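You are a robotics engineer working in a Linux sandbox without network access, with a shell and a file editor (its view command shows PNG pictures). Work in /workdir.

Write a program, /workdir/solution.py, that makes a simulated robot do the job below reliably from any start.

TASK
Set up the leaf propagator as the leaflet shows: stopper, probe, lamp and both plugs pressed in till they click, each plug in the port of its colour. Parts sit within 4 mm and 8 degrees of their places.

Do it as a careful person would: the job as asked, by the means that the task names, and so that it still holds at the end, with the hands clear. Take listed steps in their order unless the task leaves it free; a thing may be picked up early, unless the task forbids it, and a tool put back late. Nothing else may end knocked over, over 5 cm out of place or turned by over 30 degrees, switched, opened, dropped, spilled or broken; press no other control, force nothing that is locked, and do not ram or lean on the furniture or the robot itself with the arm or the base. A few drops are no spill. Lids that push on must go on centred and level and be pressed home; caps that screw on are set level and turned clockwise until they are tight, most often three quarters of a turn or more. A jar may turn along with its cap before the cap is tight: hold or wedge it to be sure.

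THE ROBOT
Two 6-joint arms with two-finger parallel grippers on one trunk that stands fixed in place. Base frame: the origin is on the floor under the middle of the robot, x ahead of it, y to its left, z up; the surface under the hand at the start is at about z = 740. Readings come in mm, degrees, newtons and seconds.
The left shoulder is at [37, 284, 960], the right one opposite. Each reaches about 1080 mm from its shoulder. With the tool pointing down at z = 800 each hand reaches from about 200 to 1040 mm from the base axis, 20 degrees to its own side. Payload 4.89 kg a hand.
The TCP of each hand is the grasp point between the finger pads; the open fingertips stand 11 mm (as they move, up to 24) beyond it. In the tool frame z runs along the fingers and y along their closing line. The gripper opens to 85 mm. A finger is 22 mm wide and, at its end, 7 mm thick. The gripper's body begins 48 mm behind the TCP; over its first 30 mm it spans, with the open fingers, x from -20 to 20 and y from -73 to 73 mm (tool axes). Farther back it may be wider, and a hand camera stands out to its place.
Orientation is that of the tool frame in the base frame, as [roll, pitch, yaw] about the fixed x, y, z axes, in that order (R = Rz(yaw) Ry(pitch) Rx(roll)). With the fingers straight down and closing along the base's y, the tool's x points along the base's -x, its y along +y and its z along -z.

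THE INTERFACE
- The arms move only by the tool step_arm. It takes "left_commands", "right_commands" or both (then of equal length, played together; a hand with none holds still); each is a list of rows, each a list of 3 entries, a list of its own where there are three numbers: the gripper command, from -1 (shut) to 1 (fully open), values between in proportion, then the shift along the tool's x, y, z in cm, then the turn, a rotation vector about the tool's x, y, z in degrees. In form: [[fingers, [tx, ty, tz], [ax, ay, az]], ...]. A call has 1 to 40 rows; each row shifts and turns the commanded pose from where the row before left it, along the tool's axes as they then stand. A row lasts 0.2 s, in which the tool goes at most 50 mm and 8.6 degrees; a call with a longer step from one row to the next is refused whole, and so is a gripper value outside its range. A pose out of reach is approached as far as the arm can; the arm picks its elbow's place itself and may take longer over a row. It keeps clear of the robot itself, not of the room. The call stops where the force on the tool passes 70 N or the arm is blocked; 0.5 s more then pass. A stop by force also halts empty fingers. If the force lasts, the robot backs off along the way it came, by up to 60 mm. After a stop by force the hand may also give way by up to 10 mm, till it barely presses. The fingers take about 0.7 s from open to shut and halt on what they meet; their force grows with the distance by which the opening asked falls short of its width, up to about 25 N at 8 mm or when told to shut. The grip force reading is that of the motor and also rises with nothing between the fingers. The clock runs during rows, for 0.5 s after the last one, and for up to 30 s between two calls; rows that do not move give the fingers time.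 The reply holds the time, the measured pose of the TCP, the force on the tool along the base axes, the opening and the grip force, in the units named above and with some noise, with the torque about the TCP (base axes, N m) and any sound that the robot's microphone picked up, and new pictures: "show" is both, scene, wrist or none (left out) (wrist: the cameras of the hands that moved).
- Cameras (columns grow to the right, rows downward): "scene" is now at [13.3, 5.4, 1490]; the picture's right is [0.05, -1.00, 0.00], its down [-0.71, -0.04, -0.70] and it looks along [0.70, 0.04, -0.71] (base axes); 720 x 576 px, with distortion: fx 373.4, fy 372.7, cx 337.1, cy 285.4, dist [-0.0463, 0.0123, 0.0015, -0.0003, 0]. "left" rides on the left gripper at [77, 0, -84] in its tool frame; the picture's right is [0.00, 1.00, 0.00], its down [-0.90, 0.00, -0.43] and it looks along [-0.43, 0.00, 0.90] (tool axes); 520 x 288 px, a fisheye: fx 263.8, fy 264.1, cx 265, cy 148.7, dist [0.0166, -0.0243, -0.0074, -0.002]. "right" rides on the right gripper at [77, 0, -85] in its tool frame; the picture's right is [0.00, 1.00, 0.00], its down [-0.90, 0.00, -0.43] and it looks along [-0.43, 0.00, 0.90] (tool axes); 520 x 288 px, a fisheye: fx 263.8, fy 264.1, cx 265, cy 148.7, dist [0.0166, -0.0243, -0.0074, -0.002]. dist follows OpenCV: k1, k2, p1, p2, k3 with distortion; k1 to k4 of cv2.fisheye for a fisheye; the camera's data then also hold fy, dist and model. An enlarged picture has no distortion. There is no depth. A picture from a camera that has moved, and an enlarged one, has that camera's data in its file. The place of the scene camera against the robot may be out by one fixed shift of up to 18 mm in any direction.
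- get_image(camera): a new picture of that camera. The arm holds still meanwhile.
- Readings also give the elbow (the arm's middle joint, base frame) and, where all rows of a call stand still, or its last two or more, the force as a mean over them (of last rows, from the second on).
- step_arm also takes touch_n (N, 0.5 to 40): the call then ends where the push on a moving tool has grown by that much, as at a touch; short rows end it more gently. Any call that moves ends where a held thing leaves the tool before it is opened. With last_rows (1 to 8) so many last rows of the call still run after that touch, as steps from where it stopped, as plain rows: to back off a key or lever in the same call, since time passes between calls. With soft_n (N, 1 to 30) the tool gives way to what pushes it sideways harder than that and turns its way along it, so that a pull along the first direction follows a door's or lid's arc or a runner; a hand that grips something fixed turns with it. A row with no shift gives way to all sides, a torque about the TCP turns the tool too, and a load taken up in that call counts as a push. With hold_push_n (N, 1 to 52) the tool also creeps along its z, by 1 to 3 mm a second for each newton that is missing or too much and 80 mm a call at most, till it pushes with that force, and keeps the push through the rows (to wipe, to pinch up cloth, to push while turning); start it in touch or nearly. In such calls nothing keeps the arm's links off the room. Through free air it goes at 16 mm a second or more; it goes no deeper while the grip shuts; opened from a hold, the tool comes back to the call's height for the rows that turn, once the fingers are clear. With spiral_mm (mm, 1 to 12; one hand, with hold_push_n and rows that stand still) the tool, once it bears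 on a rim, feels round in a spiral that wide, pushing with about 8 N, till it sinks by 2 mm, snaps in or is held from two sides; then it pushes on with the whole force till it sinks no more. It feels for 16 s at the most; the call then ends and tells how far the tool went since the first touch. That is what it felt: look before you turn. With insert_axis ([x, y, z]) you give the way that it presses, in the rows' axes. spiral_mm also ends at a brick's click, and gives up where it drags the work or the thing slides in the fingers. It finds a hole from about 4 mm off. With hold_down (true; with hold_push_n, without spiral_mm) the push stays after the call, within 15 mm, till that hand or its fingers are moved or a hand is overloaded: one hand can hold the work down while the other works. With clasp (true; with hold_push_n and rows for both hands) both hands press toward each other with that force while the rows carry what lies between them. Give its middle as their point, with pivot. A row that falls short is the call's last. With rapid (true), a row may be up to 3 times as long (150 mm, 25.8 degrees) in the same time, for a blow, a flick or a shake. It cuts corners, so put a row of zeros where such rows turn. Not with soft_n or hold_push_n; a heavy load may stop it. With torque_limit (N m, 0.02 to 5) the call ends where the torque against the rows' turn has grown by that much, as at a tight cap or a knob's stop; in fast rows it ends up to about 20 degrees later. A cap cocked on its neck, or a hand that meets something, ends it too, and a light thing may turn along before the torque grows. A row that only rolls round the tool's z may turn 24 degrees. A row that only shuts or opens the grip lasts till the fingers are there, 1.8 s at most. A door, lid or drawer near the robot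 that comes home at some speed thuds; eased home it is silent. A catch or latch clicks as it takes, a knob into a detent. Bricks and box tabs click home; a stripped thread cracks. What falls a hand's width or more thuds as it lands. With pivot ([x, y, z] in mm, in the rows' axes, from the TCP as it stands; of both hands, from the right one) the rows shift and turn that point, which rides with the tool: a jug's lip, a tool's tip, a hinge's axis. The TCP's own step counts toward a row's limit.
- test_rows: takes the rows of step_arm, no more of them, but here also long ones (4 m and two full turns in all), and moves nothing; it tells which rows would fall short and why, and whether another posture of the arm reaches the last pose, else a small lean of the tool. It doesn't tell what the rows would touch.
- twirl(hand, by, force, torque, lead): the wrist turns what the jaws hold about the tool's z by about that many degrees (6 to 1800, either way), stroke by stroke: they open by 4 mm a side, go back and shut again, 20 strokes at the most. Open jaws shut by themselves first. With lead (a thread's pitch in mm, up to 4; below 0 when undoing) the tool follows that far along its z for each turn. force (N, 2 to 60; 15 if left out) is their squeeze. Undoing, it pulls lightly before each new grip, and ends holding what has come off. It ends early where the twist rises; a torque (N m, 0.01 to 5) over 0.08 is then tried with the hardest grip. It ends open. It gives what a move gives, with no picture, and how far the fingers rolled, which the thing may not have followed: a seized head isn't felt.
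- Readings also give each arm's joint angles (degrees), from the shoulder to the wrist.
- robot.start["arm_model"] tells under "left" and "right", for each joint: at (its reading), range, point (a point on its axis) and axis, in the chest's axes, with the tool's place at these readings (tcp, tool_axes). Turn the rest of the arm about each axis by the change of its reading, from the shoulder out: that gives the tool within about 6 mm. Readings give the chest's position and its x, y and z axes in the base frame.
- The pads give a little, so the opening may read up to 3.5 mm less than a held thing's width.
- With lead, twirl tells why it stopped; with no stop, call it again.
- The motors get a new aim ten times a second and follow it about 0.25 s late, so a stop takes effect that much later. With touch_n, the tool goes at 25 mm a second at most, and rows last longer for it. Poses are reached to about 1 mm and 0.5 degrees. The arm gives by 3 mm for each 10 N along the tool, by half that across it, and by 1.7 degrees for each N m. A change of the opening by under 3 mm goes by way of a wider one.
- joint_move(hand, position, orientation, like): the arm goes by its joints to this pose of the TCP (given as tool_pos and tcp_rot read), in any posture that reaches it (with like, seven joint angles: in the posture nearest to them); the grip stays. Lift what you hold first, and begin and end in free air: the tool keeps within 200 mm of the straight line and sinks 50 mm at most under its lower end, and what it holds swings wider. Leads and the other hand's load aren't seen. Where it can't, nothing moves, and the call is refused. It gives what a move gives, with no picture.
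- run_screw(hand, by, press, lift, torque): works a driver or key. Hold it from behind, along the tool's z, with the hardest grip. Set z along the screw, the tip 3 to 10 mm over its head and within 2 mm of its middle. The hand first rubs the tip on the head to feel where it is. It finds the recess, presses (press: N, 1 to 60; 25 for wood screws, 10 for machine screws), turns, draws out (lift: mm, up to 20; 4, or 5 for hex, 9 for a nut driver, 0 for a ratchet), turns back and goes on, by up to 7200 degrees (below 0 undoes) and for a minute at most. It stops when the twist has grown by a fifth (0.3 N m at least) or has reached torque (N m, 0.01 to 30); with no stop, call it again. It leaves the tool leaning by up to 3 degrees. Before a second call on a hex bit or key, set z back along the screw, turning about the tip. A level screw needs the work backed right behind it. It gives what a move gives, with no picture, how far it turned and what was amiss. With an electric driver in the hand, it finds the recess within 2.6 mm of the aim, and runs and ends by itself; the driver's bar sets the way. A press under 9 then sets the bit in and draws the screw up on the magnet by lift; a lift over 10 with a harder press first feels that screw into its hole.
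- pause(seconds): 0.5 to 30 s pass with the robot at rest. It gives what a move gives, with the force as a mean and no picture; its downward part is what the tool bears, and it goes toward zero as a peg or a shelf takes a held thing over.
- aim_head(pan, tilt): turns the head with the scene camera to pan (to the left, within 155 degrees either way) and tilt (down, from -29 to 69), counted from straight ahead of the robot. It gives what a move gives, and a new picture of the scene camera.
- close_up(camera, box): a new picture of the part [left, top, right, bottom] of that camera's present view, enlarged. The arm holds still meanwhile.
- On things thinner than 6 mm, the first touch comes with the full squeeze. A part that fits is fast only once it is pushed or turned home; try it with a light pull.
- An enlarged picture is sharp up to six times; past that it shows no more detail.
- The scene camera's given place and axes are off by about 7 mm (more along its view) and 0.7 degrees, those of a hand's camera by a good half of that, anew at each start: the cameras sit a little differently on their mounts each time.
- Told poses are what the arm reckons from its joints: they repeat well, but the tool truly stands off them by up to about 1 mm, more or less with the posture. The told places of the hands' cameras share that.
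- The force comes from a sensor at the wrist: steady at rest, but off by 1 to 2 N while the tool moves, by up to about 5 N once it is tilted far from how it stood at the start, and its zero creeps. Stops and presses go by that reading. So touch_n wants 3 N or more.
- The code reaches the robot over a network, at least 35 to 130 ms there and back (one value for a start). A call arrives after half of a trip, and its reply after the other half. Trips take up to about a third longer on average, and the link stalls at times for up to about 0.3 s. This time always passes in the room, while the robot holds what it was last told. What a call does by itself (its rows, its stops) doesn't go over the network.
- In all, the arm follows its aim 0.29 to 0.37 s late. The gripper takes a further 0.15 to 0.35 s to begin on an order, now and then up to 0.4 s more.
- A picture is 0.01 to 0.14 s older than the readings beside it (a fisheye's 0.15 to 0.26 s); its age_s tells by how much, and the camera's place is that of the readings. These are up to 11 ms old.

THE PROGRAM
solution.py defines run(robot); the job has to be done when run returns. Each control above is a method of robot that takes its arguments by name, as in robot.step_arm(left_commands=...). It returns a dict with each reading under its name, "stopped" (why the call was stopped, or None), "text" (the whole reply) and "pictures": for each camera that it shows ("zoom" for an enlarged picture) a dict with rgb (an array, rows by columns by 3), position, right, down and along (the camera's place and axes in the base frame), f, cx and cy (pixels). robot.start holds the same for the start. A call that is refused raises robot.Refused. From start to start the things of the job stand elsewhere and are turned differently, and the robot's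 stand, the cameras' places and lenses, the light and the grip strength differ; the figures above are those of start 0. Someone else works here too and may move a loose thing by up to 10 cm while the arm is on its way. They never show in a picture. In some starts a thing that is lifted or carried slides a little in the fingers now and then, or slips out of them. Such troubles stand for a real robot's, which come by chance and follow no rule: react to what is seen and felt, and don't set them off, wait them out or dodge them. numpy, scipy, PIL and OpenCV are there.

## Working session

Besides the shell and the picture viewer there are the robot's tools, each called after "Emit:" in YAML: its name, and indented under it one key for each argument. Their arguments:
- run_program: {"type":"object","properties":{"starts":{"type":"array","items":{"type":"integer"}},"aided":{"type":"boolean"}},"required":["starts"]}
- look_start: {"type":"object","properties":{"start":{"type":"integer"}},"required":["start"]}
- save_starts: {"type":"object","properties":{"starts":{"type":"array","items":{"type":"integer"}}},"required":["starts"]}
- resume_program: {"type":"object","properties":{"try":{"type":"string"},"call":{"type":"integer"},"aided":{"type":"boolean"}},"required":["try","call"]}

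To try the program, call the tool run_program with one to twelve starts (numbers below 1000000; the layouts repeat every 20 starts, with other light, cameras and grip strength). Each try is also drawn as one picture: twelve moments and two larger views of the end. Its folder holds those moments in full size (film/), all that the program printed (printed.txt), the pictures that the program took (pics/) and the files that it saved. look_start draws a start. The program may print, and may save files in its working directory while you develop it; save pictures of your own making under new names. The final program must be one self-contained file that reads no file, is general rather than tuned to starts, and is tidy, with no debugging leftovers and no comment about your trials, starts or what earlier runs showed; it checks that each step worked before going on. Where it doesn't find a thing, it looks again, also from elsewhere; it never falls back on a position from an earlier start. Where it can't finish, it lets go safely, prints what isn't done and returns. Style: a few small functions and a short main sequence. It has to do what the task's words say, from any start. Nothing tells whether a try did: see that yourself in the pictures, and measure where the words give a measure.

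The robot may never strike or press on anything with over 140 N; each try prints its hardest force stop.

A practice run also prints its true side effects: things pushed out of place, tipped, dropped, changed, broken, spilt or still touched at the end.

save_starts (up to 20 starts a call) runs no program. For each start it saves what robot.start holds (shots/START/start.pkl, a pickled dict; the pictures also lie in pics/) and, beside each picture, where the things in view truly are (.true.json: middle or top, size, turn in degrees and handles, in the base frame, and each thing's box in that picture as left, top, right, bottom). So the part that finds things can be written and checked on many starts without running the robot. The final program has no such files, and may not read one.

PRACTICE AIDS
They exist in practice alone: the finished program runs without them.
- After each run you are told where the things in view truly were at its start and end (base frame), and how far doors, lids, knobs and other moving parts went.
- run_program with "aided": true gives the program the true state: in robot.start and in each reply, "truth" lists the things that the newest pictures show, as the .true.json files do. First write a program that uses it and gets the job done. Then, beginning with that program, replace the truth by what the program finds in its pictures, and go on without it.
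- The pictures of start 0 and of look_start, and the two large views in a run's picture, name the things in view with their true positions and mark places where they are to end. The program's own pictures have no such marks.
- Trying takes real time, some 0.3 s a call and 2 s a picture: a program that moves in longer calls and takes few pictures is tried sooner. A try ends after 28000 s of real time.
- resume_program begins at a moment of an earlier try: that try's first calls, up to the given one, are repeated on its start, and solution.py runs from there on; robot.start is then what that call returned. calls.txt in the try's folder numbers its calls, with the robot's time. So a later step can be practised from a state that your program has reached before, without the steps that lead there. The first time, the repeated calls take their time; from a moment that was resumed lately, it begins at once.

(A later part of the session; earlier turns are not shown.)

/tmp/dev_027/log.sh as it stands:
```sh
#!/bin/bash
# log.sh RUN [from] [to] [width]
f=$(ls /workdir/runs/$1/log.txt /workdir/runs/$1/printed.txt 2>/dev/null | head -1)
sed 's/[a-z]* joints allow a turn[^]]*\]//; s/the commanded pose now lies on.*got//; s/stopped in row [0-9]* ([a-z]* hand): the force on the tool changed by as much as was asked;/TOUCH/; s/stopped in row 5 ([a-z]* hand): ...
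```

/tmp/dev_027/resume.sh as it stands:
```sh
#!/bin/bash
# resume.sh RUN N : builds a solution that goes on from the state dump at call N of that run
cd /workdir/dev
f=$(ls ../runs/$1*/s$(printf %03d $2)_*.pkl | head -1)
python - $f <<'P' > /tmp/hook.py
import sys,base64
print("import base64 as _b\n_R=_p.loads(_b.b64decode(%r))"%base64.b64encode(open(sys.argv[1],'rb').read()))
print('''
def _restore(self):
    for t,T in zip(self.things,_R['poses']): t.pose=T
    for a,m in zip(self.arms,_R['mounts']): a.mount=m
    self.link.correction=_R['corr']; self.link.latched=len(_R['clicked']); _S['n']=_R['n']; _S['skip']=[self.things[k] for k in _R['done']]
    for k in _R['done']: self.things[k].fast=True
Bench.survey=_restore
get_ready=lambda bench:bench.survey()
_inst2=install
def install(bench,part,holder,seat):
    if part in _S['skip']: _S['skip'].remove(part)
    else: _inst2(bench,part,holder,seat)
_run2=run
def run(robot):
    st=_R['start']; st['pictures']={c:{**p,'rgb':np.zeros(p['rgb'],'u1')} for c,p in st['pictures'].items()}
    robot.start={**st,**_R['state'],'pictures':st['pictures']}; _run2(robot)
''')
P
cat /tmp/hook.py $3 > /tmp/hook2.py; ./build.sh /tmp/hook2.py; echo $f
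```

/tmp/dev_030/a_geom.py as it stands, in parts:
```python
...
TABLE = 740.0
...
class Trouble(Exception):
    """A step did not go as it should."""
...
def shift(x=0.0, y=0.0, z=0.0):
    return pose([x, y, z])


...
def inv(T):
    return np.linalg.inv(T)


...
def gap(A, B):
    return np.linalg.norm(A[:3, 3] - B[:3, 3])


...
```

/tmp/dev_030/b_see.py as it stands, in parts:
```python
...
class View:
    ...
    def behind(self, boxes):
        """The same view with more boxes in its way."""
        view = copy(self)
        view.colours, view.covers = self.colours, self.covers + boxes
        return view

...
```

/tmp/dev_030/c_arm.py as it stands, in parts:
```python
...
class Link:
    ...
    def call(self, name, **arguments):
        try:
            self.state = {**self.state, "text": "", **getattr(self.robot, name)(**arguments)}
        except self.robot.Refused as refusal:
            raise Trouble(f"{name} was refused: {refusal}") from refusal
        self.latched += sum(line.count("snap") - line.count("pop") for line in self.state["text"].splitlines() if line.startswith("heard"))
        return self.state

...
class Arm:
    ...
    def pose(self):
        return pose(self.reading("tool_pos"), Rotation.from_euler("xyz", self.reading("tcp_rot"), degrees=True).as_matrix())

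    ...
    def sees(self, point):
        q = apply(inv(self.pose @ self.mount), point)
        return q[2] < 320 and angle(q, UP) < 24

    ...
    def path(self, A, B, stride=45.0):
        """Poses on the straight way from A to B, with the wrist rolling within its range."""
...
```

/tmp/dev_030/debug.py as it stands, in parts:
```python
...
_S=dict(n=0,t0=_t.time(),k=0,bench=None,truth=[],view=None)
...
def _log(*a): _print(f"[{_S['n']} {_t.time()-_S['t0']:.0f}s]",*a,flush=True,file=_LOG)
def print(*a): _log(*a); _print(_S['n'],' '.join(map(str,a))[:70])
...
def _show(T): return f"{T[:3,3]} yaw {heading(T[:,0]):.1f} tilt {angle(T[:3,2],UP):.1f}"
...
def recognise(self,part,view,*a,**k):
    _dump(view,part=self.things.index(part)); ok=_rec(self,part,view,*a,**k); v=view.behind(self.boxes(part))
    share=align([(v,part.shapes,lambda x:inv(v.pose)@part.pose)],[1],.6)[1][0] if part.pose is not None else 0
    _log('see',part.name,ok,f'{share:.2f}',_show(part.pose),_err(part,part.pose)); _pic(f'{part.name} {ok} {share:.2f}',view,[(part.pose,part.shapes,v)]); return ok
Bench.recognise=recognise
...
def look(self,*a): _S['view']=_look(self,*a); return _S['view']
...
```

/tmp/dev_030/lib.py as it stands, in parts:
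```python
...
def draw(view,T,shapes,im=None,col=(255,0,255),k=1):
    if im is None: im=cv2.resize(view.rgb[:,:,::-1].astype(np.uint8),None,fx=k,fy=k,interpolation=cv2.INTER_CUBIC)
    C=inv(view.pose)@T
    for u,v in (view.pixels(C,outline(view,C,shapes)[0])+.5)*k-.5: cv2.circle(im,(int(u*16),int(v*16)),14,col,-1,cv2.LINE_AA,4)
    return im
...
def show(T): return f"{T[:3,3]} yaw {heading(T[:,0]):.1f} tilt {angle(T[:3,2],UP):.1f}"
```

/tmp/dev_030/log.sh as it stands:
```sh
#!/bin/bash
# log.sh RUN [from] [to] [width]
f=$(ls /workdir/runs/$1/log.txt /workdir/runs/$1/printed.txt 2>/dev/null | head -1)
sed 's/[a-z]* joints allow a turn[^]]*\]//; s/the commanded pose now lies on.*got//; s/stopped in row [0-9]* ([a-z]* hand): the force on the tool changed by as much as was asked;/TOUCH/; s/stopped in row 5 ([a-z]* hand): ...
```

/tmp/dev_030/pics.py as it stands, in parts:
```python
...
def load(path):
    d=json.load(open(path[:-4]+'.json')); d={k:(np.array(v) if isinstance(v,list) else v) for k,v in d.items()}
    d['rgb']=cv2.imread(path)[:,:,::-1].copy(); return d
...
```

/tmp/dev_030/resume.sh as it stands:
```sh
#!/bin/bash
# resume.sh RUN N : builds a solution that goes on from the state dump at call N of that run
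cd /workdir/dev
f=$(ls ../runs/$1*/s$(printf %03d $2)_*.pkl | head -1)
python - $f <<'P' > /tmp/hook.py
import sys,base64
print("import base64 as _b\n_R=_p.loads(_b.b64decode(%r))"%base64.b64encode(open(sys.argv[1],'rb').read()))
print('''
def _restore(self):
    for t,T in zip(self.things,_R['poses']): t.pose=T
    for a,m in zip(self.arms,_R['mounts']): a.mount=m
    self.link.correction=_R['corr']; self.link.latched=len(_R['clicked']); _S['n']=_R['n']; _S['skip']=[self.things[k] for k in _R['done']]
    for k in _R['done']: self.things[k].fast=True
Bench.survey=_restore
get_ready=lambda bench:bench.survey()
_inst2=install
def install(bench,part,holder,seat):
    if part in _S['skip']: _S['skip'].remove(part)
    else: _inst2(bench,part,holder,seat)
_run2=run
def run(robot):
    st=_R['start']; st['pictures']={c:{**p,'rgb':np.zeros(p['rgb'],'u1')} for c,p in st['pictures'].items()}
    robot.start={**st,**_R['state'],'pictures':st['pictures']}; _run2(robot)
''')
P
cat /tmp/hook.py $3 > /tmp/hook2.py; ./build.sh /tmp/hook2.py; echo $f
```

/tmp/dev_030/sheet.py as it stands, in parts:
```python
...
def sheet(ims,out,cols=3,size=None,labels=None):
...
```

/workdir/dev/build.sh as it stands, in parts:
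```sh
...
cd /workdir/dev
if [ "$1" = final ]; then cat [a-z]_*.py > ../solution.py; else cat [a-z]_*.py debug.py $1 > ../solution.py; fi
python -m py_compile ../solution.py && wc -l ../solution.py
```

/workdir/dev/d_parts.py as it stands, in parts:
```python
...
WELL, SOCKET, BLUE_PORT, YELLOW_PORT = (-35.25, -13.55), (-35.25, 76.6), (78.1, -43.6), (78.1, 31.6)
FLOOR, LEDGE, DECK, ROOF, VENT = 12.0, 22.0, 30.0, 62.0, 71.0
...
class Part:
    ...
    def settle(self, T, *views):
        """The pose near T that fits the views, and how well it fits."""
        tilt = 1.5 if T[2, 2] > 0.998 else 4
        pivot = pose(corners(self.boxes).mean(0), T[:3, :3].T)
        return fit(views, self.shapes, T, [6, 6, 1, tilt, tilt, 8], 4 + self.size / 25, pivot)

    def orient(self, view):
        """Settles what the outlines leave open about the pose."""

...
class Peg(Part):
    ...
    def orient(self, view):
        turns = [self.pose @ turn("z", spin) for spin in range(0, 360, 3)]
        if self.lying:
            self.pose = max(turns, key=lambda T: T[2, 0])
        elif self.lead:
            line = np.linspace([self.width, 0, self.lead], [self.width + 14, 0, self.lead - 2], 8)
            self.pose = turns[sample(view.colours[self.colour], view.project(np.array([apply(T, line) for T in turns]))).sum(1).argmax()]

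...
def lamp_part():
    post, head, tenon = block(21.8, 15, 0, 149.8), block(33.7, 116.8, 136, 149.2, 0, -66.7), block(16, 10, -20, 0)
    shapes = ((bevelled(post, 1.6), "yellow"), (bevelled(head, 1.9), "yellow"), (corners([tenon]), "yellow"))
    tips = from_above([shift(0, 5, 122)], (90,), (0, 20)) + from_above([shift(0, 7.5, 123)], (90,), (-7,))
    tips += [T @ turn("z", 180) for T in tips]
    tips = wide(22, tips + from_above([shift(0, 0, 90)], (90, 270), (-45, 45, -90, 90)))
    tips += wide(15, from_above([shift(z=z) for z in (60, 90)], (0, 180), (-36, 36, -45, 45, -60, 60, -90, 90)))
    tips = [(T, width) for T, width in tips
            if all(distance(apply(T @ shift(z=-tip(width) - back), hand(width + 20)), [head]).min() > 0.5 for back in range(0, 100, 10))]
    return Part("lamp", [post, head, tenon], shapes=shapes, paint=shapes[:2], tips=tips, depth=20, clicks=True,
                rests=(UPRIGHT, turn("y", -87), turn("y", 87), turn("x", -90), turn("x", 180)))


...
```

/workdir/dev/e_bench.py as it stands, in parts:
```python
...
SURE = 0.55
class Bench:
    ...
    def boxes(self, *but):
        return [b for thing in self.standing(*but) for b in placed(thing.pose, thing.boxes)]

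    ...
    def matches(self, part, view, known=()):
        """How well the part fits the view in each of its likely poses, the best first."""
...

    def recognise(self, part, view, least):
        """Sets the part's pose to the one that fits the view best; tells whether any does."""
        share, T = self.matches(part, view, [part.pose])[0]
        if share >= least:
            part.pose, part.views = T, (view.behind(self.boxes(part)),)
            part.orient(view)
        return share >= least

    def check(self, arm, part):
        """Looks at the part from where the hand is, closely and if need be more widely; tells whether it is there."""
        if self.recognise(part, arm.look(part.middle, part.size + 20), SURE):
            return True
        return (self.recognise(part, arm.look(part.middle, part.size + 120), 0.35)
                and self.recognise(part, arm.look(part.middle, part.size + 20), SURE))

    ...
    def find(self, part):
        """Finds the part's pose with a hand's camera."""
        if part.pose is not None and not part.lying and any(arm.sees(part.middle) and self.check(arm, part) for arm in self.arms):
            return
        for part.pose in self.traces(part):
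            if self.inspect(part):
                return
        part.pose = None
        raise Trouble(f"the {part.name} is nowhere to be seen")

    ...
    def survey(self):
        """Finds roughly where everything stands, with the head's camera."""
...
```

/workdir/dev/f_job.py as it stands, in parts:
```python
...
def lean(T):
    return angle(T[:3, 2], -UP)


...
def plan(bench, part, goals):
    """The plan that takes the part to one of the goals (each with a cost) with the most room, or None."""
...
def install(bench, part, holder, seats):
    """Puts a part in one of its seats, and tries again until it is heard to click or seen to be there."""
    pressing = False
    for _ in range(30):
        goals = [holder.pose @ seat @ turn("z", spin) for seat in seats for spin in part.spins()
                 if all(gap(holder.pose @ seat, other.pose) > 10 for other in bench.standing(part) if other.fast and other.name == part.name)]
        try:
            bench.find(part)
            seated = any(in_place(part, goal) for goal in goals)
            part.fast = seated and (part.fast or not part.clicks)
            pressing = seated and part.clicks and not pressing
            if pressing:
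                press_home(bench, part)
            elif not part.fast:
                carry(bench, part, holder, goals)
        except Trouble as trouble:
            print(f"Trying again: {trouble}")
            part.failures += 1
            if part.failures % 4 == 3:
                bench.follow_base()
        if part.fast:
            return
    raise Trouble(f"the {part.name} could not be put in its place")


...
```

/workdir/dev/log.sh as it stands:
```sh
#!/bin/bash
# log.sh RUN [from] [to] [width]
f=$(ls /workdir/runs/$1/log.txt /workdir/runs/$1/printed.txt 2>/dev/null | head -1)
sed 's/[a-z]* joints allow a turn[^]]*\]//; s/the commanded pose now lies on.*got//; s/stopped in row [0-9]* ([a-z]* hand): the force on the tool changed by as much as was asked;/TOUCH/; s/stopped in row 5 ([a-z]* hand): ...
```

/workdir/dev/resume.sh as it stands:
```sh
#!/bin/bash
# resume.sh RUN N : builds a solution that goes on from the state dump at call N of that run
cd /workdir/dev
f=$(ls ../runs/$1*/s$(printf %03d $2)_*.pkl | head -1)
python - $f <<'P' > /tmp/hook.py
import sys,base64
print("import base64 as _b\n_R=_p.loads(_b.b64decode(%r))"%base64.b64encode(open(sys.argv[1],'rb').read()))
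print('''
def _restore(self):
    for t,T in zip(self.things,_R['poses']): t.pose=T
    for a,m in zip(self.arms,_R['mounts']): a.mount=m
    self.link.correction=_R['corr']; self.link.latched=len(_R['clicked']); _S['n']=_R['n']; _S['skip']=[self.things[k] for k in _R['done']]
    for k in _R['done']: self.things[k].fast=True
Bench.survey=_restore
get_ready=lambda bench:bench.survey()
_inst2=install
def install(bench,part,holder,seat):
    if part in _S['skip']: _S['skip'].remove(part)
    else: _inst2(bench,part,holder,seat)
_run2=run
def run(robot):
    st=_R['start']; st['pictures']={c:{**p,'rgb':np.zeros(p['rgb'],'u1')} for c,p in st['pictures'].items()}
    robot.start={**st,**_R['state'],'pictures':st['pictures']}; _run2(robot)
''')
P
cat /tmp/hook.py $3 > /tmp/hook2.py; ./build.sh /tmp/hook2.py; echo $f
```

View /tmp/a.png

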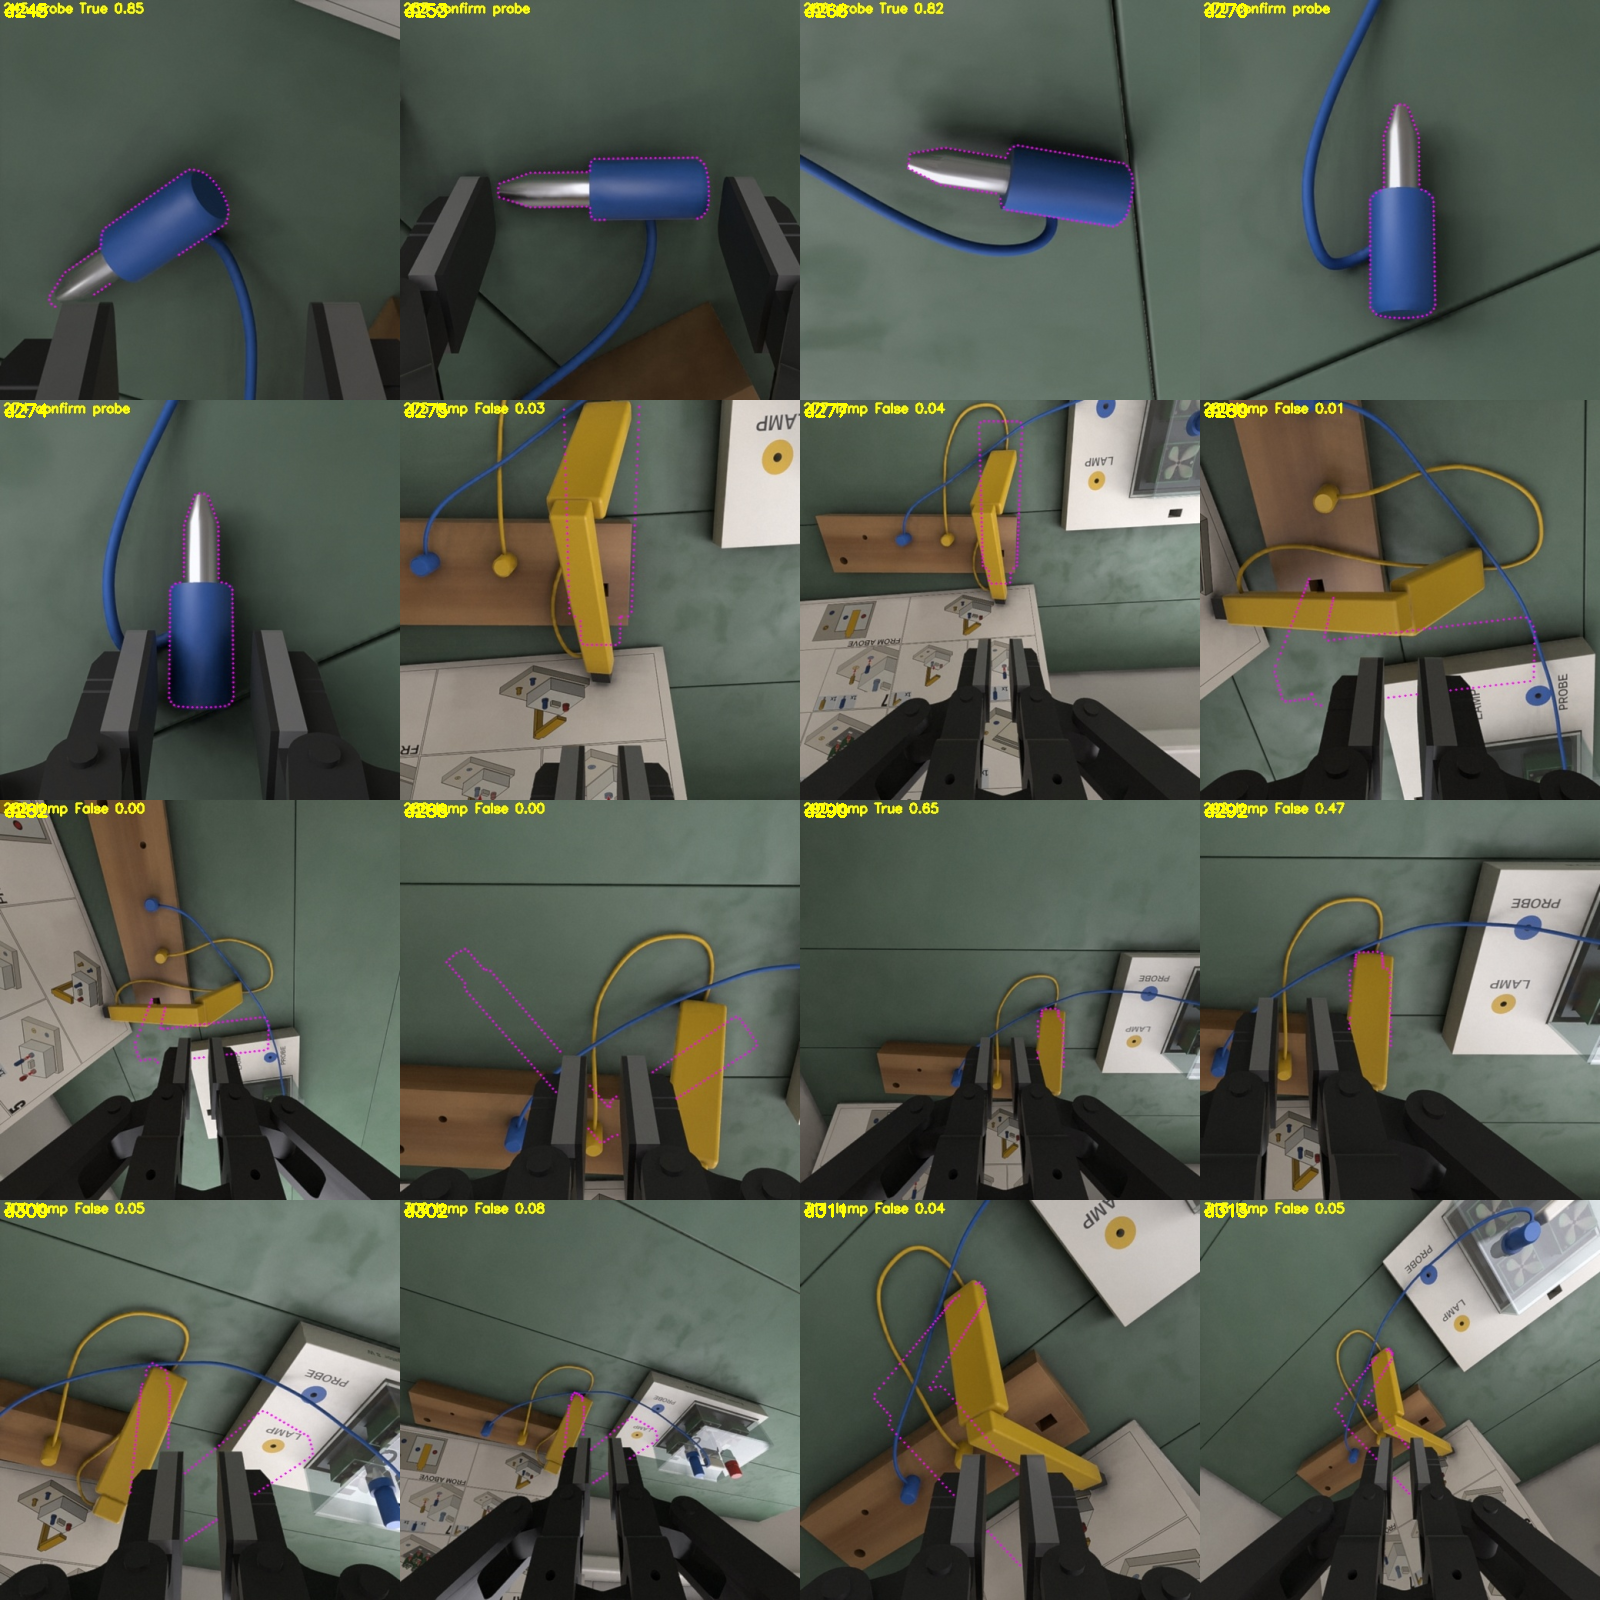

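```bash
cd /workdir/dev; export OMP_NUM_THREADS=1; for r in 031_start176 030_start156 031_start163 030_start158 031_start162; do echo $r; awk '/=== install/{exit} {print}' ../runs/$r/log.txt | grep -E "see (blue|probe)" | cut -c1-100; done; echo; for r in ../runs/0{23,25,27,30,31}_*; do python - $r <<'P'
import sys,glob,pickle,re
r=sys.argv[1]; f=glob.glob(r+'/s*_grid.pkl')
if f:
    d=pickle.load(open(f[0],'rb')); print(r[8:],[None if T is None else (T[:3,3].round().astype(int).tolist(),round(float(T[2,2]),1)) for T in d['poses'][-2:]])
P
done; ./log.sh 031_start163 190 442 150 | grep -v confirm | cut -c1-130 | head -90
```

```text
031_start176
[40 250s] see blue plug False 0.11 [ 856.6 -173.6  753.2] yaw 73.5 tilt 11.7 
[42 255s] see blue plug True 0.61 [ 871.5 -175.8  753.1] yaw -122.3 tilt 9.3 
[44 260s] see blue plug True 0.51 [ 871.4 -176.   753.2] yaw -123.3 tilt 8.5 
[47 277s] see probe False 0.01 [ 806.7 -460.6  780.4] yaw -28.6 tilt 75.3 
[49 284s] see probe True 0.40 [ 804.1 -452.1  772.9] yaw -173.9 tilt 6.7 
[51 290s] see probe False 0.41 [ 804.1 -452.1  772.9] yaw -173.9 tilt 6.7 
[57 313s] see probe False 0.04 [ 800.4 -452.   773.1] yaw -103.3 tilt 6.8 
[59 319s] see probe True 0.45 [ 801.7 -455.1  773.2] yaw 171.5 tilt 10.0 
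[61 324s] see probe False 0.34 [ 801.7 -455.1  773.2] yaw 171.5 tilt 10.0 
[69 353s] see probe False 0.02 [ 810.3 -462.   780.3] yaw -28.7 tilt 75.0 
[71 360s] see probe True 0.40 [ 803.1 -448.3  772.4] yaw -166.5 tilt 1.4 
[73 365s] see probe False 0.42 [ 803.1 -448.3  772.4] yaw -166.5 tilt 1.4 
[80 408s] see probe False 0.08 [ 890.1 -183.1  747.8] yaw -13.5 tilt 89.2 
[82 413s] see probe True 0.41 [ 889.6 -191.3  748. ] yaw -45.7 tilt 79.7 
[84 418s] see probe True 0.50 [ 888.5 -191.4  748. ] yaw -45.5 tilt 78.2 
030_start156
[40 262s] see blue plug True 0.64 [ 869.5 -172.   753.1] yaw -145.7 tilt 32.9 
[43 276s] see probe True 0.83 [ 863.  -172.7  747.8] yaw 148.0 tilt 88.3 
031_start163
[39 226s] see blue plug True 0.83 [ 832.6 -116.6  746.9] yaw 71.9 tilt 72.3 
[42 238s] see probe True 0.77 [ 776.  -118.8  747.9] yaw -82.6 tilt 90.5 
030_start158
[43 332s] see blue plug True 0.95 [ 704.9 -432.5  772.5] yaw -177.0 tilt 0.3 
[50 371s] see probe True 0.90 [ 769.1 -318.4  747.8] yaw -91.9 tilt 77.8 
031_start162
[51 313s] see blue plug False 0.00 [ 662.6 -128.6  753.1] yaw 98.2 tilt 3.3 
[53 319s] see blue plug True 0.55 [ 671.9 -107.3  747. ] yaw 177.9 tilt 89.8 
[55 325s] see blue plug False 0.43 [ 671.9 -107.3  747. ] yaw 177.9 tilt 89.8 
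[58 340s] see blue plug True 0.94 [ 639.  -403.7  773. ] yaw -179.4 tilt 3.8 
[61 374s] see probe True 0.93 [ 668.2 -108.4  747.9] yaw 173.7 tilt 77.4 

023_start102 [([641, -403, 773], 1.0), ([668, -108, 748], 0.2)]
023_start105 [([702, -426, 773], 1.0), ([843, -81, 748], 0.2)]
023_start107 [([682, -363, 773], 1.0), ([781, -30, 748], 0.2)]
023_start109 [([657, -374, 773], 1.0), ([509, -128, 748], 0.2)]
023_start110 [([643, -349, 773], 1.0), ([678, -494, 748], 0.2)]
023_start114 [([736, -311, 773], 1.0), ([773, -451, 748], 0.2)]
025_start120 [([787, -384, 772], 1.0), ([739, -458, 748], 0.2)]
025_start121 [([707, -444, 773], 1.0), ([736, -555, 748], 0.0)]
025_start123 [([832, -116, 747], -0.0), ([777, -118, 748], -0.0)]
025_start124 [([703, -324, 772], 1.0), ([557, -118, 748], 0.2)]
025_start126 [([733, -449, 772], 1.0), ([787, -542, 748], 0.2)]
025_start127 [([682, -363, 772], 1.0), ([781, -31, 748], 0.2)]
027_start128 [([715, -488, 773], 1.0), ([652, -269, 748], -0.0)]
027_start131 [([740, -374, 773], 1.0), ([662, -304, 748], 0.2)]
027_start132 [([817, -465, 772], 1.0), ([883, -268, 748], -0.0)]
027_start133 [([694, -340, 772], 1.0), ([632, -372, 748], 0.2)]
027_start135 [([640, -408, 773], 1.0), ([718, -276, 764], 1.0)]
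027_start143 [([831, -116, 747], -0.0), ([776, -118, 748], -0.0)]
030_start156 [([870, -172, 753], 0.8), ([863, -173, 748], 0.0)]
030_start157 [([705, -345, 772], 1.0), ([641, -241, 748], 0.2)]
030_start158 [([705, -432, 772], 1.0), ([769, -318, 748], 0.2)]
030_start159 [([719, -387, 772], 1.0), ([764, -492, 748], -0.0)]
030_start160 [([787, -384, 772], 1.0), ([740, -458, 748], 0.2)]
030_start164 [([704, -325, 773], 1.0), ([559, -118, 748], 0.2)]
031_start161 [([707, -444, 773], 1.0), ([736, -555, 748], 0.0)]
031_start162 [([639, -404, 773], 1.0), ([668, -108, 748], 0.2)]
031_start163 [([833, -117, 747], 0.3), ([776, -119, 748], -0.0)]
031_start167 [([682, -363, 772], 1.0), ([780, -31, 748], 0.2)]
031_start176 [([871, -176, 753], 1.0), ([889, -191, 748], 0.2)]
031_start179 [([719, -388, 772], 1.0), ([762, -492, 748], 0.0)]
[192 794s] see stopper True 0.99 [ 781.7 -489.8 772.5] yaw 114.9 tilt 1.1 
[192 800s] plan stopper right roll 97>124 lean 21>20 open 38.8 [635.9 10.3 833.7] yaw 130.0 tilt 0.5
[205 864s] aim stopper 0.54 held moved [-0.1 -0. -0.1] [ 0. -0.1 -0. ] holder 0.84 moved [-0.6 -0. -0.1] 
[207 877s] right 11 {'touch_n': 4} [635. 19.2 862.8] F [0.3 0.5 0.1] w 18.9 | heard: snap TOUCH 
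[209 883s] === install probe
[212 895s] see probe True 0.90 [ 775.8 -118.7 747.9] yaw -82.4 tilt 90.6 
[212 896s] plan probe None
[212 898s] plan probe right roll 4>151 lean 20>20 open 62 [810.1 214.6 748. ] yaw -30.0 tilt 90.0
[216 913s] Trying again: the probe has its lead in the fingers' way
[219 921s] see probe True 0.91 [ 775.8 -118.9 748. ] yaw -82.9 tilt 90.6 
[219 923s] plan probe right roll 4>152 lean 20>20 open 62 [790.1 214.6 748. ] yaw -30.0 tilt 90.0
[230 970s] right 4 {'touch_n': 14} [ 789.1 -120.5 880.1] F [ 0.9 0.1 -1.1] w 54.0 | 
[231 1022s] right 31 {'touch_n': 14} [782.8 204.5 879.7] F [-1.5 -0.8 -0.7] w 54.0 | 
[232 1032s] right 4 {'touch_n': 14} [781. 204.8 818.4] F [-1.3 -0.8 0.2] w 54.0 | 
[234 1049s] right 21 {'touch_n': 4} [781.4 204.9 765.9] F [-0.8 -0.4 1.7] w 54.0 | TOUCH 
[240 1076s] see probe True 0.90 [798.1 221.9 748. ] yaw -10.0 tilt 81.8 
[240 1078s] plan probe right roll -136>-153 lean 32>50 open 24 [635.5 -69.7 833.6] yaw -29.8 tilt 0.5
[245 1102s] Trying again: the probe has its lead in the fingers' way
[249 1124s] see probe True 0.87 [798.3 221.6 747.8] yaw -7.3 tilt 80.7 
[249 1125s] plan probe left roll 3>58 lean 11>7 open 24 [809.5 214.2 747.9] yaw -60.0 tilt 77.4
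[260 1178s] left 5 {'touch_n': 14} [769.9 225.4 880.5] F [-0.9 0.9 -0.5] w 16.0 | 
[261 1193s] left 12 {'touch_n': 14} [797.1 237. 879.1] F [-0.8 0.1 -0.1] w 16.0 | 
[262 1204s] left 4 {'touch_n': 14} [795.5 237.8 828.3] F [-0.6 0.7 0. ] w 16.0 | 
[264 1224s] left 24 {'touch_n': 4} [796.2 237.7 773.7] F [-0.7 0.6 0.6] w 15.6 | TOUCH 
[269 1244s] see probe True 0.90 [818.5 217.2 747.9] yaw -41.0 tilt 78.4 
[269 1245s] plan probe left roll -141>-110 lean 13>65 open 24 [635.5 -69.7 833.6] yaw -129.8 tilt 0.5
[280 1373s] left 28 {'touch_n': 14} [622.8 -84.6 920. ] F [-2.6 -1.9 -0.2] w 15.6 | 
[282 1383s] aim probe 0.61 held moved [ 0.1 -0.3 0.1] [ 0.3 -0. -0.7] holder 0.58 moved [-0.1 -0.5 -0.1] 
[284 1407s] left 17 {'touch_n': 4} [622.2 -84.6 878.4] F [-3.5 -2.6 -1.8] w 15.6 | TOUCH 
[285 1427s] left 5 {'hold_push_n': 20, , 'spiral_mm': 4} [622.1 -85.6 862.9] F [-3.1 -1.3 1.9] w 15.6 | went: [-0.2, -0.7, -8.0] h
[287 1438s] === install lamp
[291 1450s] see lamp True 0.97 [ 769.5 -259.4 772.4] yaw -89.7 tilt 2.1 
[291 1451s] plan lamp right roll 2>20 lean 2>0 open 42 [725.5 -29.3 770.2] yaw -89.9 tilt 0.0
[294 1461s] see parts block True 0.83 [ 759.6 -372. 741. ] yaw -90.0 tilt 0.3 
[297 1474s] see blue plug True 0.83 [ 813.2 -134.3 746.8] yaw -60.0 tilt 89.9 
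[297 1475s] plan blue plug right roll -98>-39 lean 35>55 open 22 [ 747.4 -389.7 772.9] yaw -150.0 tilt 0.3
[301 1494s] Trying again: the blue plug has its lead in the fingers' way
[304 1505s] see lamp True 0.96 [ 769.4 -260. 772.2] yaw -89.8 tilt 2.1 
[304 1506s] plan lamp right roll 2>20 lean 2>0 open 42 [725.5 -29.3 770.2] yaw -89.9 tilt 0.0
[307 1515s] see parts block True 0.83 [ 759.5 -372.2 741. ] yaw -90.0 tilt 0.0 
[310 1524s] see blue plug True 0.91 [ 812.8 -134.2 746.9] yaw -59.3 tilt 88.7 
[310 1526s] plan blue plug left roll -62>-5 lean 20>20 open 47 [809. 212.6 747. ] yaw -90.0 tilt 90.0
[322 1675s] left 17 {'touch_n': 14} [807.8 218.8 809.1] F [-0.4 -0.9 0.2] w 39.3 | 
[324 1696s] left 18 {'touch_n': 4} [807. 218.8 768.2] F [-0.2 -0.7 1.6] w 39.3 | TOUCH 
[326 1713s] Trying again: no clear way for the left hand
[330 1729s] see lamp True 0.98 [ 769.2 -260.1 772.1] yaw -89.8 tilt 2.0 
[330 1729s] plan lamp right roll 2>20 lean 2>0 open 42 [725.5 -29.3 770.2] yaw -89.9 tilt 0.0
[333 1739s] see parts block True 0.82 [ 759.2 -372.3 740.8] yaw -90.1 tilt 0.2 
[337 1751s] see blue plug True 0.72 [825.4 236.7 746.9] yaw 176.3 tilt 90.5 
[337 1752s] plan blue plug right roll -141>-40 lean 40>50 open 22 [ 747.3 -389.9 772.9] yaw -150.1 tilt 0.2
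[348 1821s] Trying again: the blue plug is not where it was
[351 1837s] see base True 0.98 [647.9 -65.1 740.4] yaw -90.0 tilt 0.1 
[354 1850s] see lamp True 0.96 [ 769.7 -260.1 772.3] yaw -89.8 tilt 2.1 
[354 1851s] plan lamp right roll 2>20 lean 2>0 open 42 [725.5 -29.3 770.2] yaw -89.9 tilt 0.0
[365 1934s] right 11 {'touch_n': 14} [731. -29.3 965.4] F [-0.5 -0.3 -1.4] w 22.0 | 
[367 1937s] aim lamp 0.76 held moved [-0. 0.1 -0.1] [-0. 0.1 -0.2] holder 0.94 moved [-1.1 -0.7 -0. ] 
[369 1958s] right 16 {'touch_n': 4} [730.3 -30.2 915.9] F [ 1.5 1.5 -1. ] w 22.0 | heard: snap TOUCH 
[371 1962s] === install blue plug
[375 1976s] see blue plug True 0.88 [855.2 238.3 746.9] yaw -155.1 tilt 91.2 
[375 1977s] plan blue plug left roll 149>-76 lean 41>50 open 22 [ 604.4 -143.5 770.2] yaw -149.9 tilt 0.0
[379 1997s] Trying again: the blue plug has its lead in the fingers' way
[382 2012s] see blue plug True 0.73 [855. 236.7 747. ] yaw -152.8 tilt 90.5 
[382 2014s] plan blue plug left roll -129>-5 lean 20>20 open 47 [827.9 212. 747. ] yaw -90.0 tilt 90.0
[393 2074s] left 4 {'touch_n': 14} [854.9 222.2 880.1] F [-1.9 -1.1 -1.2] w 38.4 | 
[394 2079s] left 27 {'touch_n': 14} [852.2 222.6 878.9] F [-1.4 -1.1 -0.4] w 0.0 | heard: thud stopped in row 4 (left hand): the h
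[396 2087s] Trying again: the left hand fell short: stopped in row 4 (left hand): the held thing left the tool
[399 2103s] see blue plug True 0.79 [836.3 232.1 746.9] yaw -157.9 tilt 90.5 
[399 2104s] plan blue plug left roll 152>-76 lean 40>50 open 22 [ 604.4 -143.5 770.2] yaw -149.9 tilt 0.0
[411 2304s] left 40 {'touch_n': 14} [505.4 -49.7 917.5] F [-1. -1.2 -0.3] w 14.0 | 
[412 2360s] left 19 {'touch_n': 14} [ 588.5 -152.3 847.7] F [-2.3 -2.4 0.2] w 14.0 | 
[414 2367s] aim blue plug 0.71 held moved [-0.1 0.2 -0.2] [-0.2 -0.1 0.6] holder 0.94 moved [ 1.4 1. -0.1] 
[416 2387s] left 12 {'touch_n': 4} [ 589.9 -151.8 811.2] F [-1.3 -2.4 -3.9] w 14.0 | TOUCH 
[417 2448s] left 5 {'hold_push_n': 20, , 'spiral_mm': 4} [ 591.1 -153. 800.5] F [-4.2 -2.7 1. ] w 13.7 | went: [1.5, -0.9, -9.0] h
[419 2465s] === install yellow plug
[423 2480s] see yellow plug True 0.94 [ 747.6 -329.9 773.1] yaw 163.7 tilt 0.4 
[423 2489s] plan yellow plug right roll -19>-52 lean 20>20 open 34 [ 681.1 -142.4 770.1] yaw -149.8 tilt 0.0
[434 2577s] right 9 {'touch_n': 14} [ 676.4 -149.6 844.7] F [-1.6 -0.8 -0.3] w 14.0 | 
[436 2582s] aim yellow plug 0.28 held moved [-0.8 0.1 -0.7] [-0. -0.3 0. ] holder 0.88 moved [-0.8 0. -0.1] 
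[438 2602s] right 12 {'touch_n': 4} [ 675.5 -150.9 812.2] F [-1.1 -1. -0.4] w 14.0 | TOUCH 
[439 2623s] right 5 {'hold_push_n': 20, , 'spiral_mm': 4} [ 675.2 -151.1 800.6] F [-1. -1. 0.7] w 14.0 | went: [-0.2, -0.4, -6.1] 
[442 2643s] Not done: nothing
[442 2643s] end
```

```bash
cd /workdir/dev; export OMP_NUM_THREADS=1; sed -i 's/turn("y", 87), turn("x", -90), turn("x", 180)))/turn("y", 87), turn("x", 51), turn("x", -90), turn("x", 180)))/' d_parts.py; cat > t18.py <<'P'
from lib import *
import time
ims=[]
for n in (275,277,280,282,290,300,311,313):
    v,b,part,d=load('031_start167',n); t=time.time()
    m=b.matches(part,v,[part.pose]); print(n,[(round(s,2),show(T)) for s,T in m[:2]],round(time.time()-t))
    ims.append(draw(v,m[0][1],part.shapes))
    if m[0][0]>0.55:
        part.pose=m[0][1]; g=b.base.pose@shift(*SOCKET,DECK); r=plan(b,part,[(0,g)]); print('  plan',r and (r.arm.side,r.width,lean(part.pose@inv(r.held)),lean(g@inv(r.held))))
sheet(ims,'/tmp/a.png',4,400)
P
python t18.py
```

```text
275 [(np.float64(0.68), '[ 778.53 -177.67  774.49] yaw -92.9 tilt 60.0'), (np.float64(0.21), '[ 714.79 -179.43  740.02] yaw -94.7 tilt 1.9')] 1
  plan ('right', 22, np.float64(59.992141156467234), np.float64(0.018635826011892485))
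277 [(np.float64(0.71), '[ 778.52 -177.53  777.48] yaw -92.8 tilt 60.1'), (np.float64(0.7), '[ 778.49 -177.42  779.03] yaw -92.7 tilt 60.3')] 1
  plan ('right', 22, np.float64(60.05472032248424), np.float64(0.018635826011892485))
280 [(np.float64(0.69), '[ 779.39 -172.11  774.2 ] yaw -92.1 tilt 59.8'), (np.float64(0.18), '[ 592.02 -170.85  756.45] yaw 86.9 tilt 41.7')] 1
  plan ('right', 22, np.float64(59.79288661620282), np.float64(0.018635826011892485))
282 [(np.float64(0.65), '[ 779.15 -174.37  778.57] yaw -92.4 tilt 60.5'), (np.float64(0.17), '[ 582.51 -169.89  760.31] yaw 88.3 tilt 46.5')] 1
  plan ('right', 22, np.float64(60.51588544444694), np.float64(0.018635826011892485))
290 [(np.float64(0.78), '[ 779.43 -151.26  758.25] yaw -86.4 tilt 52.8'), (np.float64(0.35), '[ 575.37 -205.96  913.71] yaw -85.5 tilt 164.3')] 1
  plan ('right', 22, np.float64(52.75349956693256), np.float64(0.018635826011892485))
300 [(np.float64(0.62), '[ 764.47 -171.47  760.17] yaw -91.9 tilt 47.8'), (np.float64(0.19), '[ 561.73 -201.    909.56] yaw -87.9 tilt 166.5')] 1
  plan ('right', 22, np.float64(47.79183909107634), np.float64(0.018635826011892485))
311 [(np.float64(0.54), '[ 774.8  -186.51  762.95] yaw -97.7 tilt 55.1'), (np.float64(0.54), '[ 780.08 -180.69  773.05] yaw -93.8 tilt 59.3')] 1
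313 [(np.float64(0.63), '[ 779.16 -177.4   780.63] yaw -92.8 tilt 60.5'), (np.float64(0.59), '[ 780.34 -184.29  764.55] yaw -95.1 tilt 57.8')] 1
  plan ('right', 22, np.float64(60.51473435463203), np.float64(0.018635826011892485))
```

```bash
cd /workdir/dev; export OMP_NUM_THREADS=1; python - <<'P'
def sub(f,a,b):
    s=open(f).read(); assert s.count(a)==1,(f,a,s.count(a)); open(f,'w').write(s.replace(a,b))
sub('e_bench.py','''    def recognise(self, part, view, least):
        """Sets the part's pose to the one that fits the view best; tells whether any does."""
        share, T = self.matches(part, view, [part.pose])[0]
        if share >= least:
            part.pose, part.views = T, (view.behind(self.boxes(part)),)
            part.orient(view)
        return share >= least
''','''    def mistaken(self, part, view, share, T):
        """Whether what fits the part at T is rather the peg at the other end of its lead. If so, that one's pose is set."""
        twin, known = part.tied, part.pose
        if part not in self.pegs or twin not in self.pegs or twin.fast or share > 0.9:
            return False
        part.pose = None
        rivals = [other for odds, other in self.matches(twin, view) if odds > max(share + 0.03, SURE) and gap(other, T) < 25]
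        part.pose = known
        if rivals:
            twin.pose, part.pose = rivals[0], None
        return bool(rivals)

    def recognise(self, part, view, least):
        """Sets the part's pose to the one that fits the view best; tells whether any does."""
        share, T = self.matches(part, view, [part.pose])[0]
        if share < least or self.mistaken(part, view, share, T):
            return False
        part.pose, part.views = T, (view.behind(self.boxes(part)),)
        part.orient(view)
        return True
''')
sub('e_bench.py','''        return (self.recognise(part, arm.look(part.middle, part.size + 120), 0.35)
''','''        return (part.pose is not None and self.recognise(part, arm.look(part.middle, part.size + 120), 0.35)
''')
sub('d_parts.py','''        tilt = 1.5 if T[2, 2] > 0.998 else 4
''','''        tilt, height = (1.5, 1) if T[2, 2] > 0.998 else (4, max(1, self.size / 20 - 1))
''')
sub('d_parts.py','[6, 6, 1, tilt, tilt, 8]','[6, 6, height, tilt, tilt, 8]')
sub('f_job.py','''    pressing = False
    for _ in range(30):
''','''    pressing, patience = False, 30
    while patience > 0:
''')
sub('f_job.py','''        if part.fast:
            return
    raise''','''        if part.fast:
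            return
        patience -= 8 if part.pose is None else 1
    raise''')
sub('debug.py','''    _log('see',part.name,ok,f'{share:.2f}',_show(part.pose)''','''    if part.pose is None: _log('see',part.name,'mistaken'); return ok
    _log('see',part.name,ok,f'{share:.2f}',_show(part.pose)''')
P
cat > t19.py <<'P'
from lib import *
import re,time
for r in sorted(glob.glob('/workdir/runs/03[01]_*'))+sorted(glob.glob('/workdir/runs/027_*')):
    for l in open(r+'/log.txt'):
        m=re.match(r'\[(\d+) \d+s\] see (blue plug|probe) True ([\d.]+)',l)
        if m and float(m[3])<0.88 and int(m[1])<420:
            v,b,part,d=load(os.path.basename(r),int(m[1]))
            if 'install lamp' in open(r+'/log.txt').read().split(l)[0]: continue
            s,T=b.matches(part,v,[part.pose])[0]; part.pose=None
            rv=[round(o,2) for o,U in b.matches(part.tied,v) if gap(U,T)<25][:1]
            print(r[14:],m[1],m[2],round(s,2),T[:3,3].round(),rv,'MISTAKEN' if rv and rv[0]>max(s+.03,SURE) else '',flush=True)
P
timeout 240 python t19.py; python t18.py | grep -v plan | cut -c1-90
```

```text
030_start156 40 blue plug 0.56 [ 869. -171.  753.] [np.float64(0.86)] MISTAKEN
030_start156 43 probe 0.88 [ 863. -173.  748.] [np.float64(0.63)] 
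030_start156 214 probe 0.91 [ 863. -172.  748.] [np.float64(0.32)] 
030_start156 235 probe 0.8 [ 528. -179.  748.] [np.float64(0.4)] 
030_start158 244 probe 0.8 [ 537. -350.  748.] [np.float64(0.54)] 
030_start158 246 probe 0.79 [ 538. -350.  748.] [np.float64(0.26)] 
030_start160 58 probe 0.71 [ 740. -459.  748.] [np.float64(0.41)] 
030_start164 43 probe 0.82 [ 559. -118.  748.] [np.float64(0.33)] 
030_start164 220 probe 0.9 [ 559. -118.  748.] [np.float64(0.26)] 
030_start164 227 probe 0.9 [ 559. -118.  748.] [np.float64(0.33)] 
031_start162 53 blue plug 0.57 [ 672. -107.  747.] [np.float64(0.68)] MISTAKEN
031_start163 39 blue plug 0.82 [ 832. -116.  747.] [np.float64(0.28)] 
031_start163 42 probe 0.81 [ 776. -119.  748.] [np.float64(0.31)] 
031_start163 249 probe 0.92 [798. 222. 748.] [np.float64(0.37)] 
031_start176 42 blue plug 0.61 [ 871. -176.  753.] [np.float64(0.7)] MISTAKEN
031_start176 44 blue plug 0.61 [ 871. -176.  753.] [np.float64(0.81)] MISTAKEN
031_start176 49 probe 0.45 [ 803. -454.  773.] [np.float64(0.8)] MISTAKEN
031_start176 59 probe 0.45 [ 798. -455.  773.] [np.float64(0.7)] MISTAKEN
031_start176 71 probe 0.4 [ 803. -449.  773.] [np.float64(0.85)] MISTAKEN
031_start176 82 probe 0.46 [ 890. -191.  748.] [np.float64(0.37)] 
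031_start176 84 probe 0.58 [ 889. -191.  748.] [np.float64(0.25)] 
031_start176 243 probe 0.57 [ 887. -188.  748.] [np.float64(0.55)] 
031_start176 245 probe 0.54 [ 887. -188.  748.] [np.float64(0.45)] 
031_start176 266 probe 0.74 [ 525. -180.  748.] [np.float64(0.4)] 
027_start131 54 probe 0.75 [ 686. -288.  748.] [np.float64(0.5)] 
027_start131 56 probe 0.8 [ 662. -304.  748.] [np.float64(0.39)] 
027_start131 213 probe 0.89 [ 663. -303.  748.] [np.float64(0.53)] 
027_start131 238 probe 0.87 [ 663. -303.  748.] [np.float64(0.51)] 
027_start132 50 probe 0.67 [ 883. -268.  748.] [np.float64(0.43)] 
027_start132 52 probe 0.83 [ 883. -268.  748.] [np.float64(0.37)] 
027_start132 209 probe 0.82 [ 885. -266.  748.] [np.float64(0.45)] 
027_start132 243 probe 0.79 [ 676. -435.  748.] [np.float64(0.63)] 
027_start133 255 probe 0.8 [ 627. -377.  748.] [np.float64(0.26)] 
027_start135 45 probe 0.8 [ 719. -276.  764.] [np.float64(0.3)] 
027_start135 47 probe 0.9 [ 718. -276.  764.] [np.float64(0.34)] 
027_start135 204 probe 0.89 [ 710. -280.  773.] [np.float64(0.44)] 
027_start135 228 probe 0.81 [ 719. -278.  765.] [np.float64(0.08)] 
275 [(np.float64(0.69), '[ 778.69 -177.27  779.21] yaw -92.7 tilt 60.3'), (np.float64(0.21
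277 [(np.float64(0.7), '[ 778.48 -177.3   781.35] yaw -92.6 tilt 60.5'), (np.float64(0.7),
280 [(np.float64(0.63), '[ 779.19 -174.53  779.05] yaw -92.3 tilt 60.5'), (np.float64(0.17
282 [(np.float64(0.62), '[ 779.22 -176.6   782.49] yaw -92.6 tilt 60.8'), (np.float64(0.19
290 [(np.float64(0.78), '[ 779.64 -151.42  757.05] yaw -86.5 tilt 52.5'), (np.float64(0.32
300 [(np.float64(0.57), '[ 766.05 -175.37  760.25] yaw -93.1 tilt 48.4'), (np.float64(0.23
311 [(np.float64(0.53), '[ 780.46 -181.25  771.92] yaw -93.9 tilt 59.3'), (np.float64(0.48
313 [(np.float64(0.63), '[ 780.29 -181.81  771.09] yaw -94.0 tilt 59.2'), (np.float64(0.52
```

```bash
cd /workdir/dev; export OMP_NUM_THREADS=1; python - <<'P'
def sub(f,a,b):
    s=open(f).read(); assert s.count(a)==1,(f,a,s.count(a)); open(f,'w').write(s.replace(a,b))
sub('e_bench.py','''        if part.pose is not None and not part.lying and any(arm.sees(part.middle) and self.check(arm, part) for arm in self.arms):
            return
''','''        if any(part.pose is not None and not part.lying and arm.sees(part.middle) and self.check(arm, part) for arm in self.arms):
            return
''')
P
cat > /tmp/x.py <<'P'
def get_ready(bench):
    bench.survey(); bench.link.call('pause',seconds=.5); bench.arms[1].opening=42; bench.arms[0].opening=bench.arms[0].width; bench.lamp.pose[2,3]=TABLE; bench.lamp.failures=1
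_inst3=install
def install(bench,part,holder,seat):
    if part is bench.blue_plug: raise Trouble('enough')
    _inst3(bench,part,holder,seat)
_find=Bench.find
def find(self,part):
    if _S['n']>420: raise RuntimeError('too long')
    return _find(self,part)
Bench.find=find
P
./resume.sh 031_start167 257 /tmp/x.py; sed -n 271,275p ../runs/031_start167/calls.txt
```

```text
1568 ../solution.py
../runs/031_start167/s257_lamp.pkl
271 579.9 s step_arm
272 581.3 s step_arm
273 583.6 s step_arm
274 584.7 s pause
275 584.9 s close_up
```

Emit:
resume_program:
  try: "031_start167"
  call: 273

```text
start 167: the program ran to its end; ended at 629 s after 21 calls; force stops 0; side effects: none; picture: runs/032_start167/film.png
truly, at the start (base frame, mm): cell grid middle [845.0, 237.0, 750.0], turned 110.0 degrees; leaf cutting cell middle [546.0, 544.0, 765.0], turned 69.0 degrees; leaf cutting cell middle [435.0, 344.0, 765.0], turned -106.0 degrees; leaf cutting cell middle [423.0, 97.0, 765.0], turned -16.0 degrees; leaf cutting cell middle [596.0, 230.0, 765.0], turned -25.0 degrees; clear dome middle [801.0, 469.0, 780.0], turned 23.0 degrees; vent stopper middle [714.0, -405.0, 774.0], turned -93.0 degrees; blue probe middle [780.0, -27.0, 748.0], turned -157.0 degrees; grow lamp middle [655.0, -171.0, 835.0], turned -93.0 degrees; yellow plug middle [690.0, -243.0, 779.0], turned -93.0 degrees; blue plug middle [683.0, -363.0, 779.0], turned -93.0 degrees; lamp lead middle [602.0, -210.0, 755.0]; probe lead middle [669.0, -189.0, 755.0]; propagator base middle [599.0, 35.0, 755.0], turned -90.0 degrees; parts block middle [700.0, -286.0, 756.0], turned -93.0 degrees
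truly, at the end (base frame, mm): cell grid middle [585.0, 70.0, 762.0], turned 90.0 degrees; leaf cutting cell middle [554.0, 39.0, 777.0], turned 0.0 degrees; leaf cutting cell middle [617.0, 40.0, 777.0], turned -90.0 degrees; leaf cutting cell middle [616.0, 101.0, 777.0], turned 0.0 degrees; leaf cutting cell middle [554.0, 101.0, 777.0], turned 0.0 degrees; clear dome middle [586.0, 69.0, 802.0], turned -90.0 degrees; vent stopper middle [586.0, 109.0, 835.0], turned -99.0 degrees; blue probe middle [586.0, 29.0, 835.0], turned -157.0 degrees; grow lamp middle [617.0, 70.0, 835.0], turned -90.0 degrees; yellow plug middle [691.0, -243.0, 779.0], turned -108.0 degrees; blue plug middle [686.0, -303.0, 779.0], turned -105.0 degrees
277 Stopped: enough
278 Not done: blue plug, yellow plug
```

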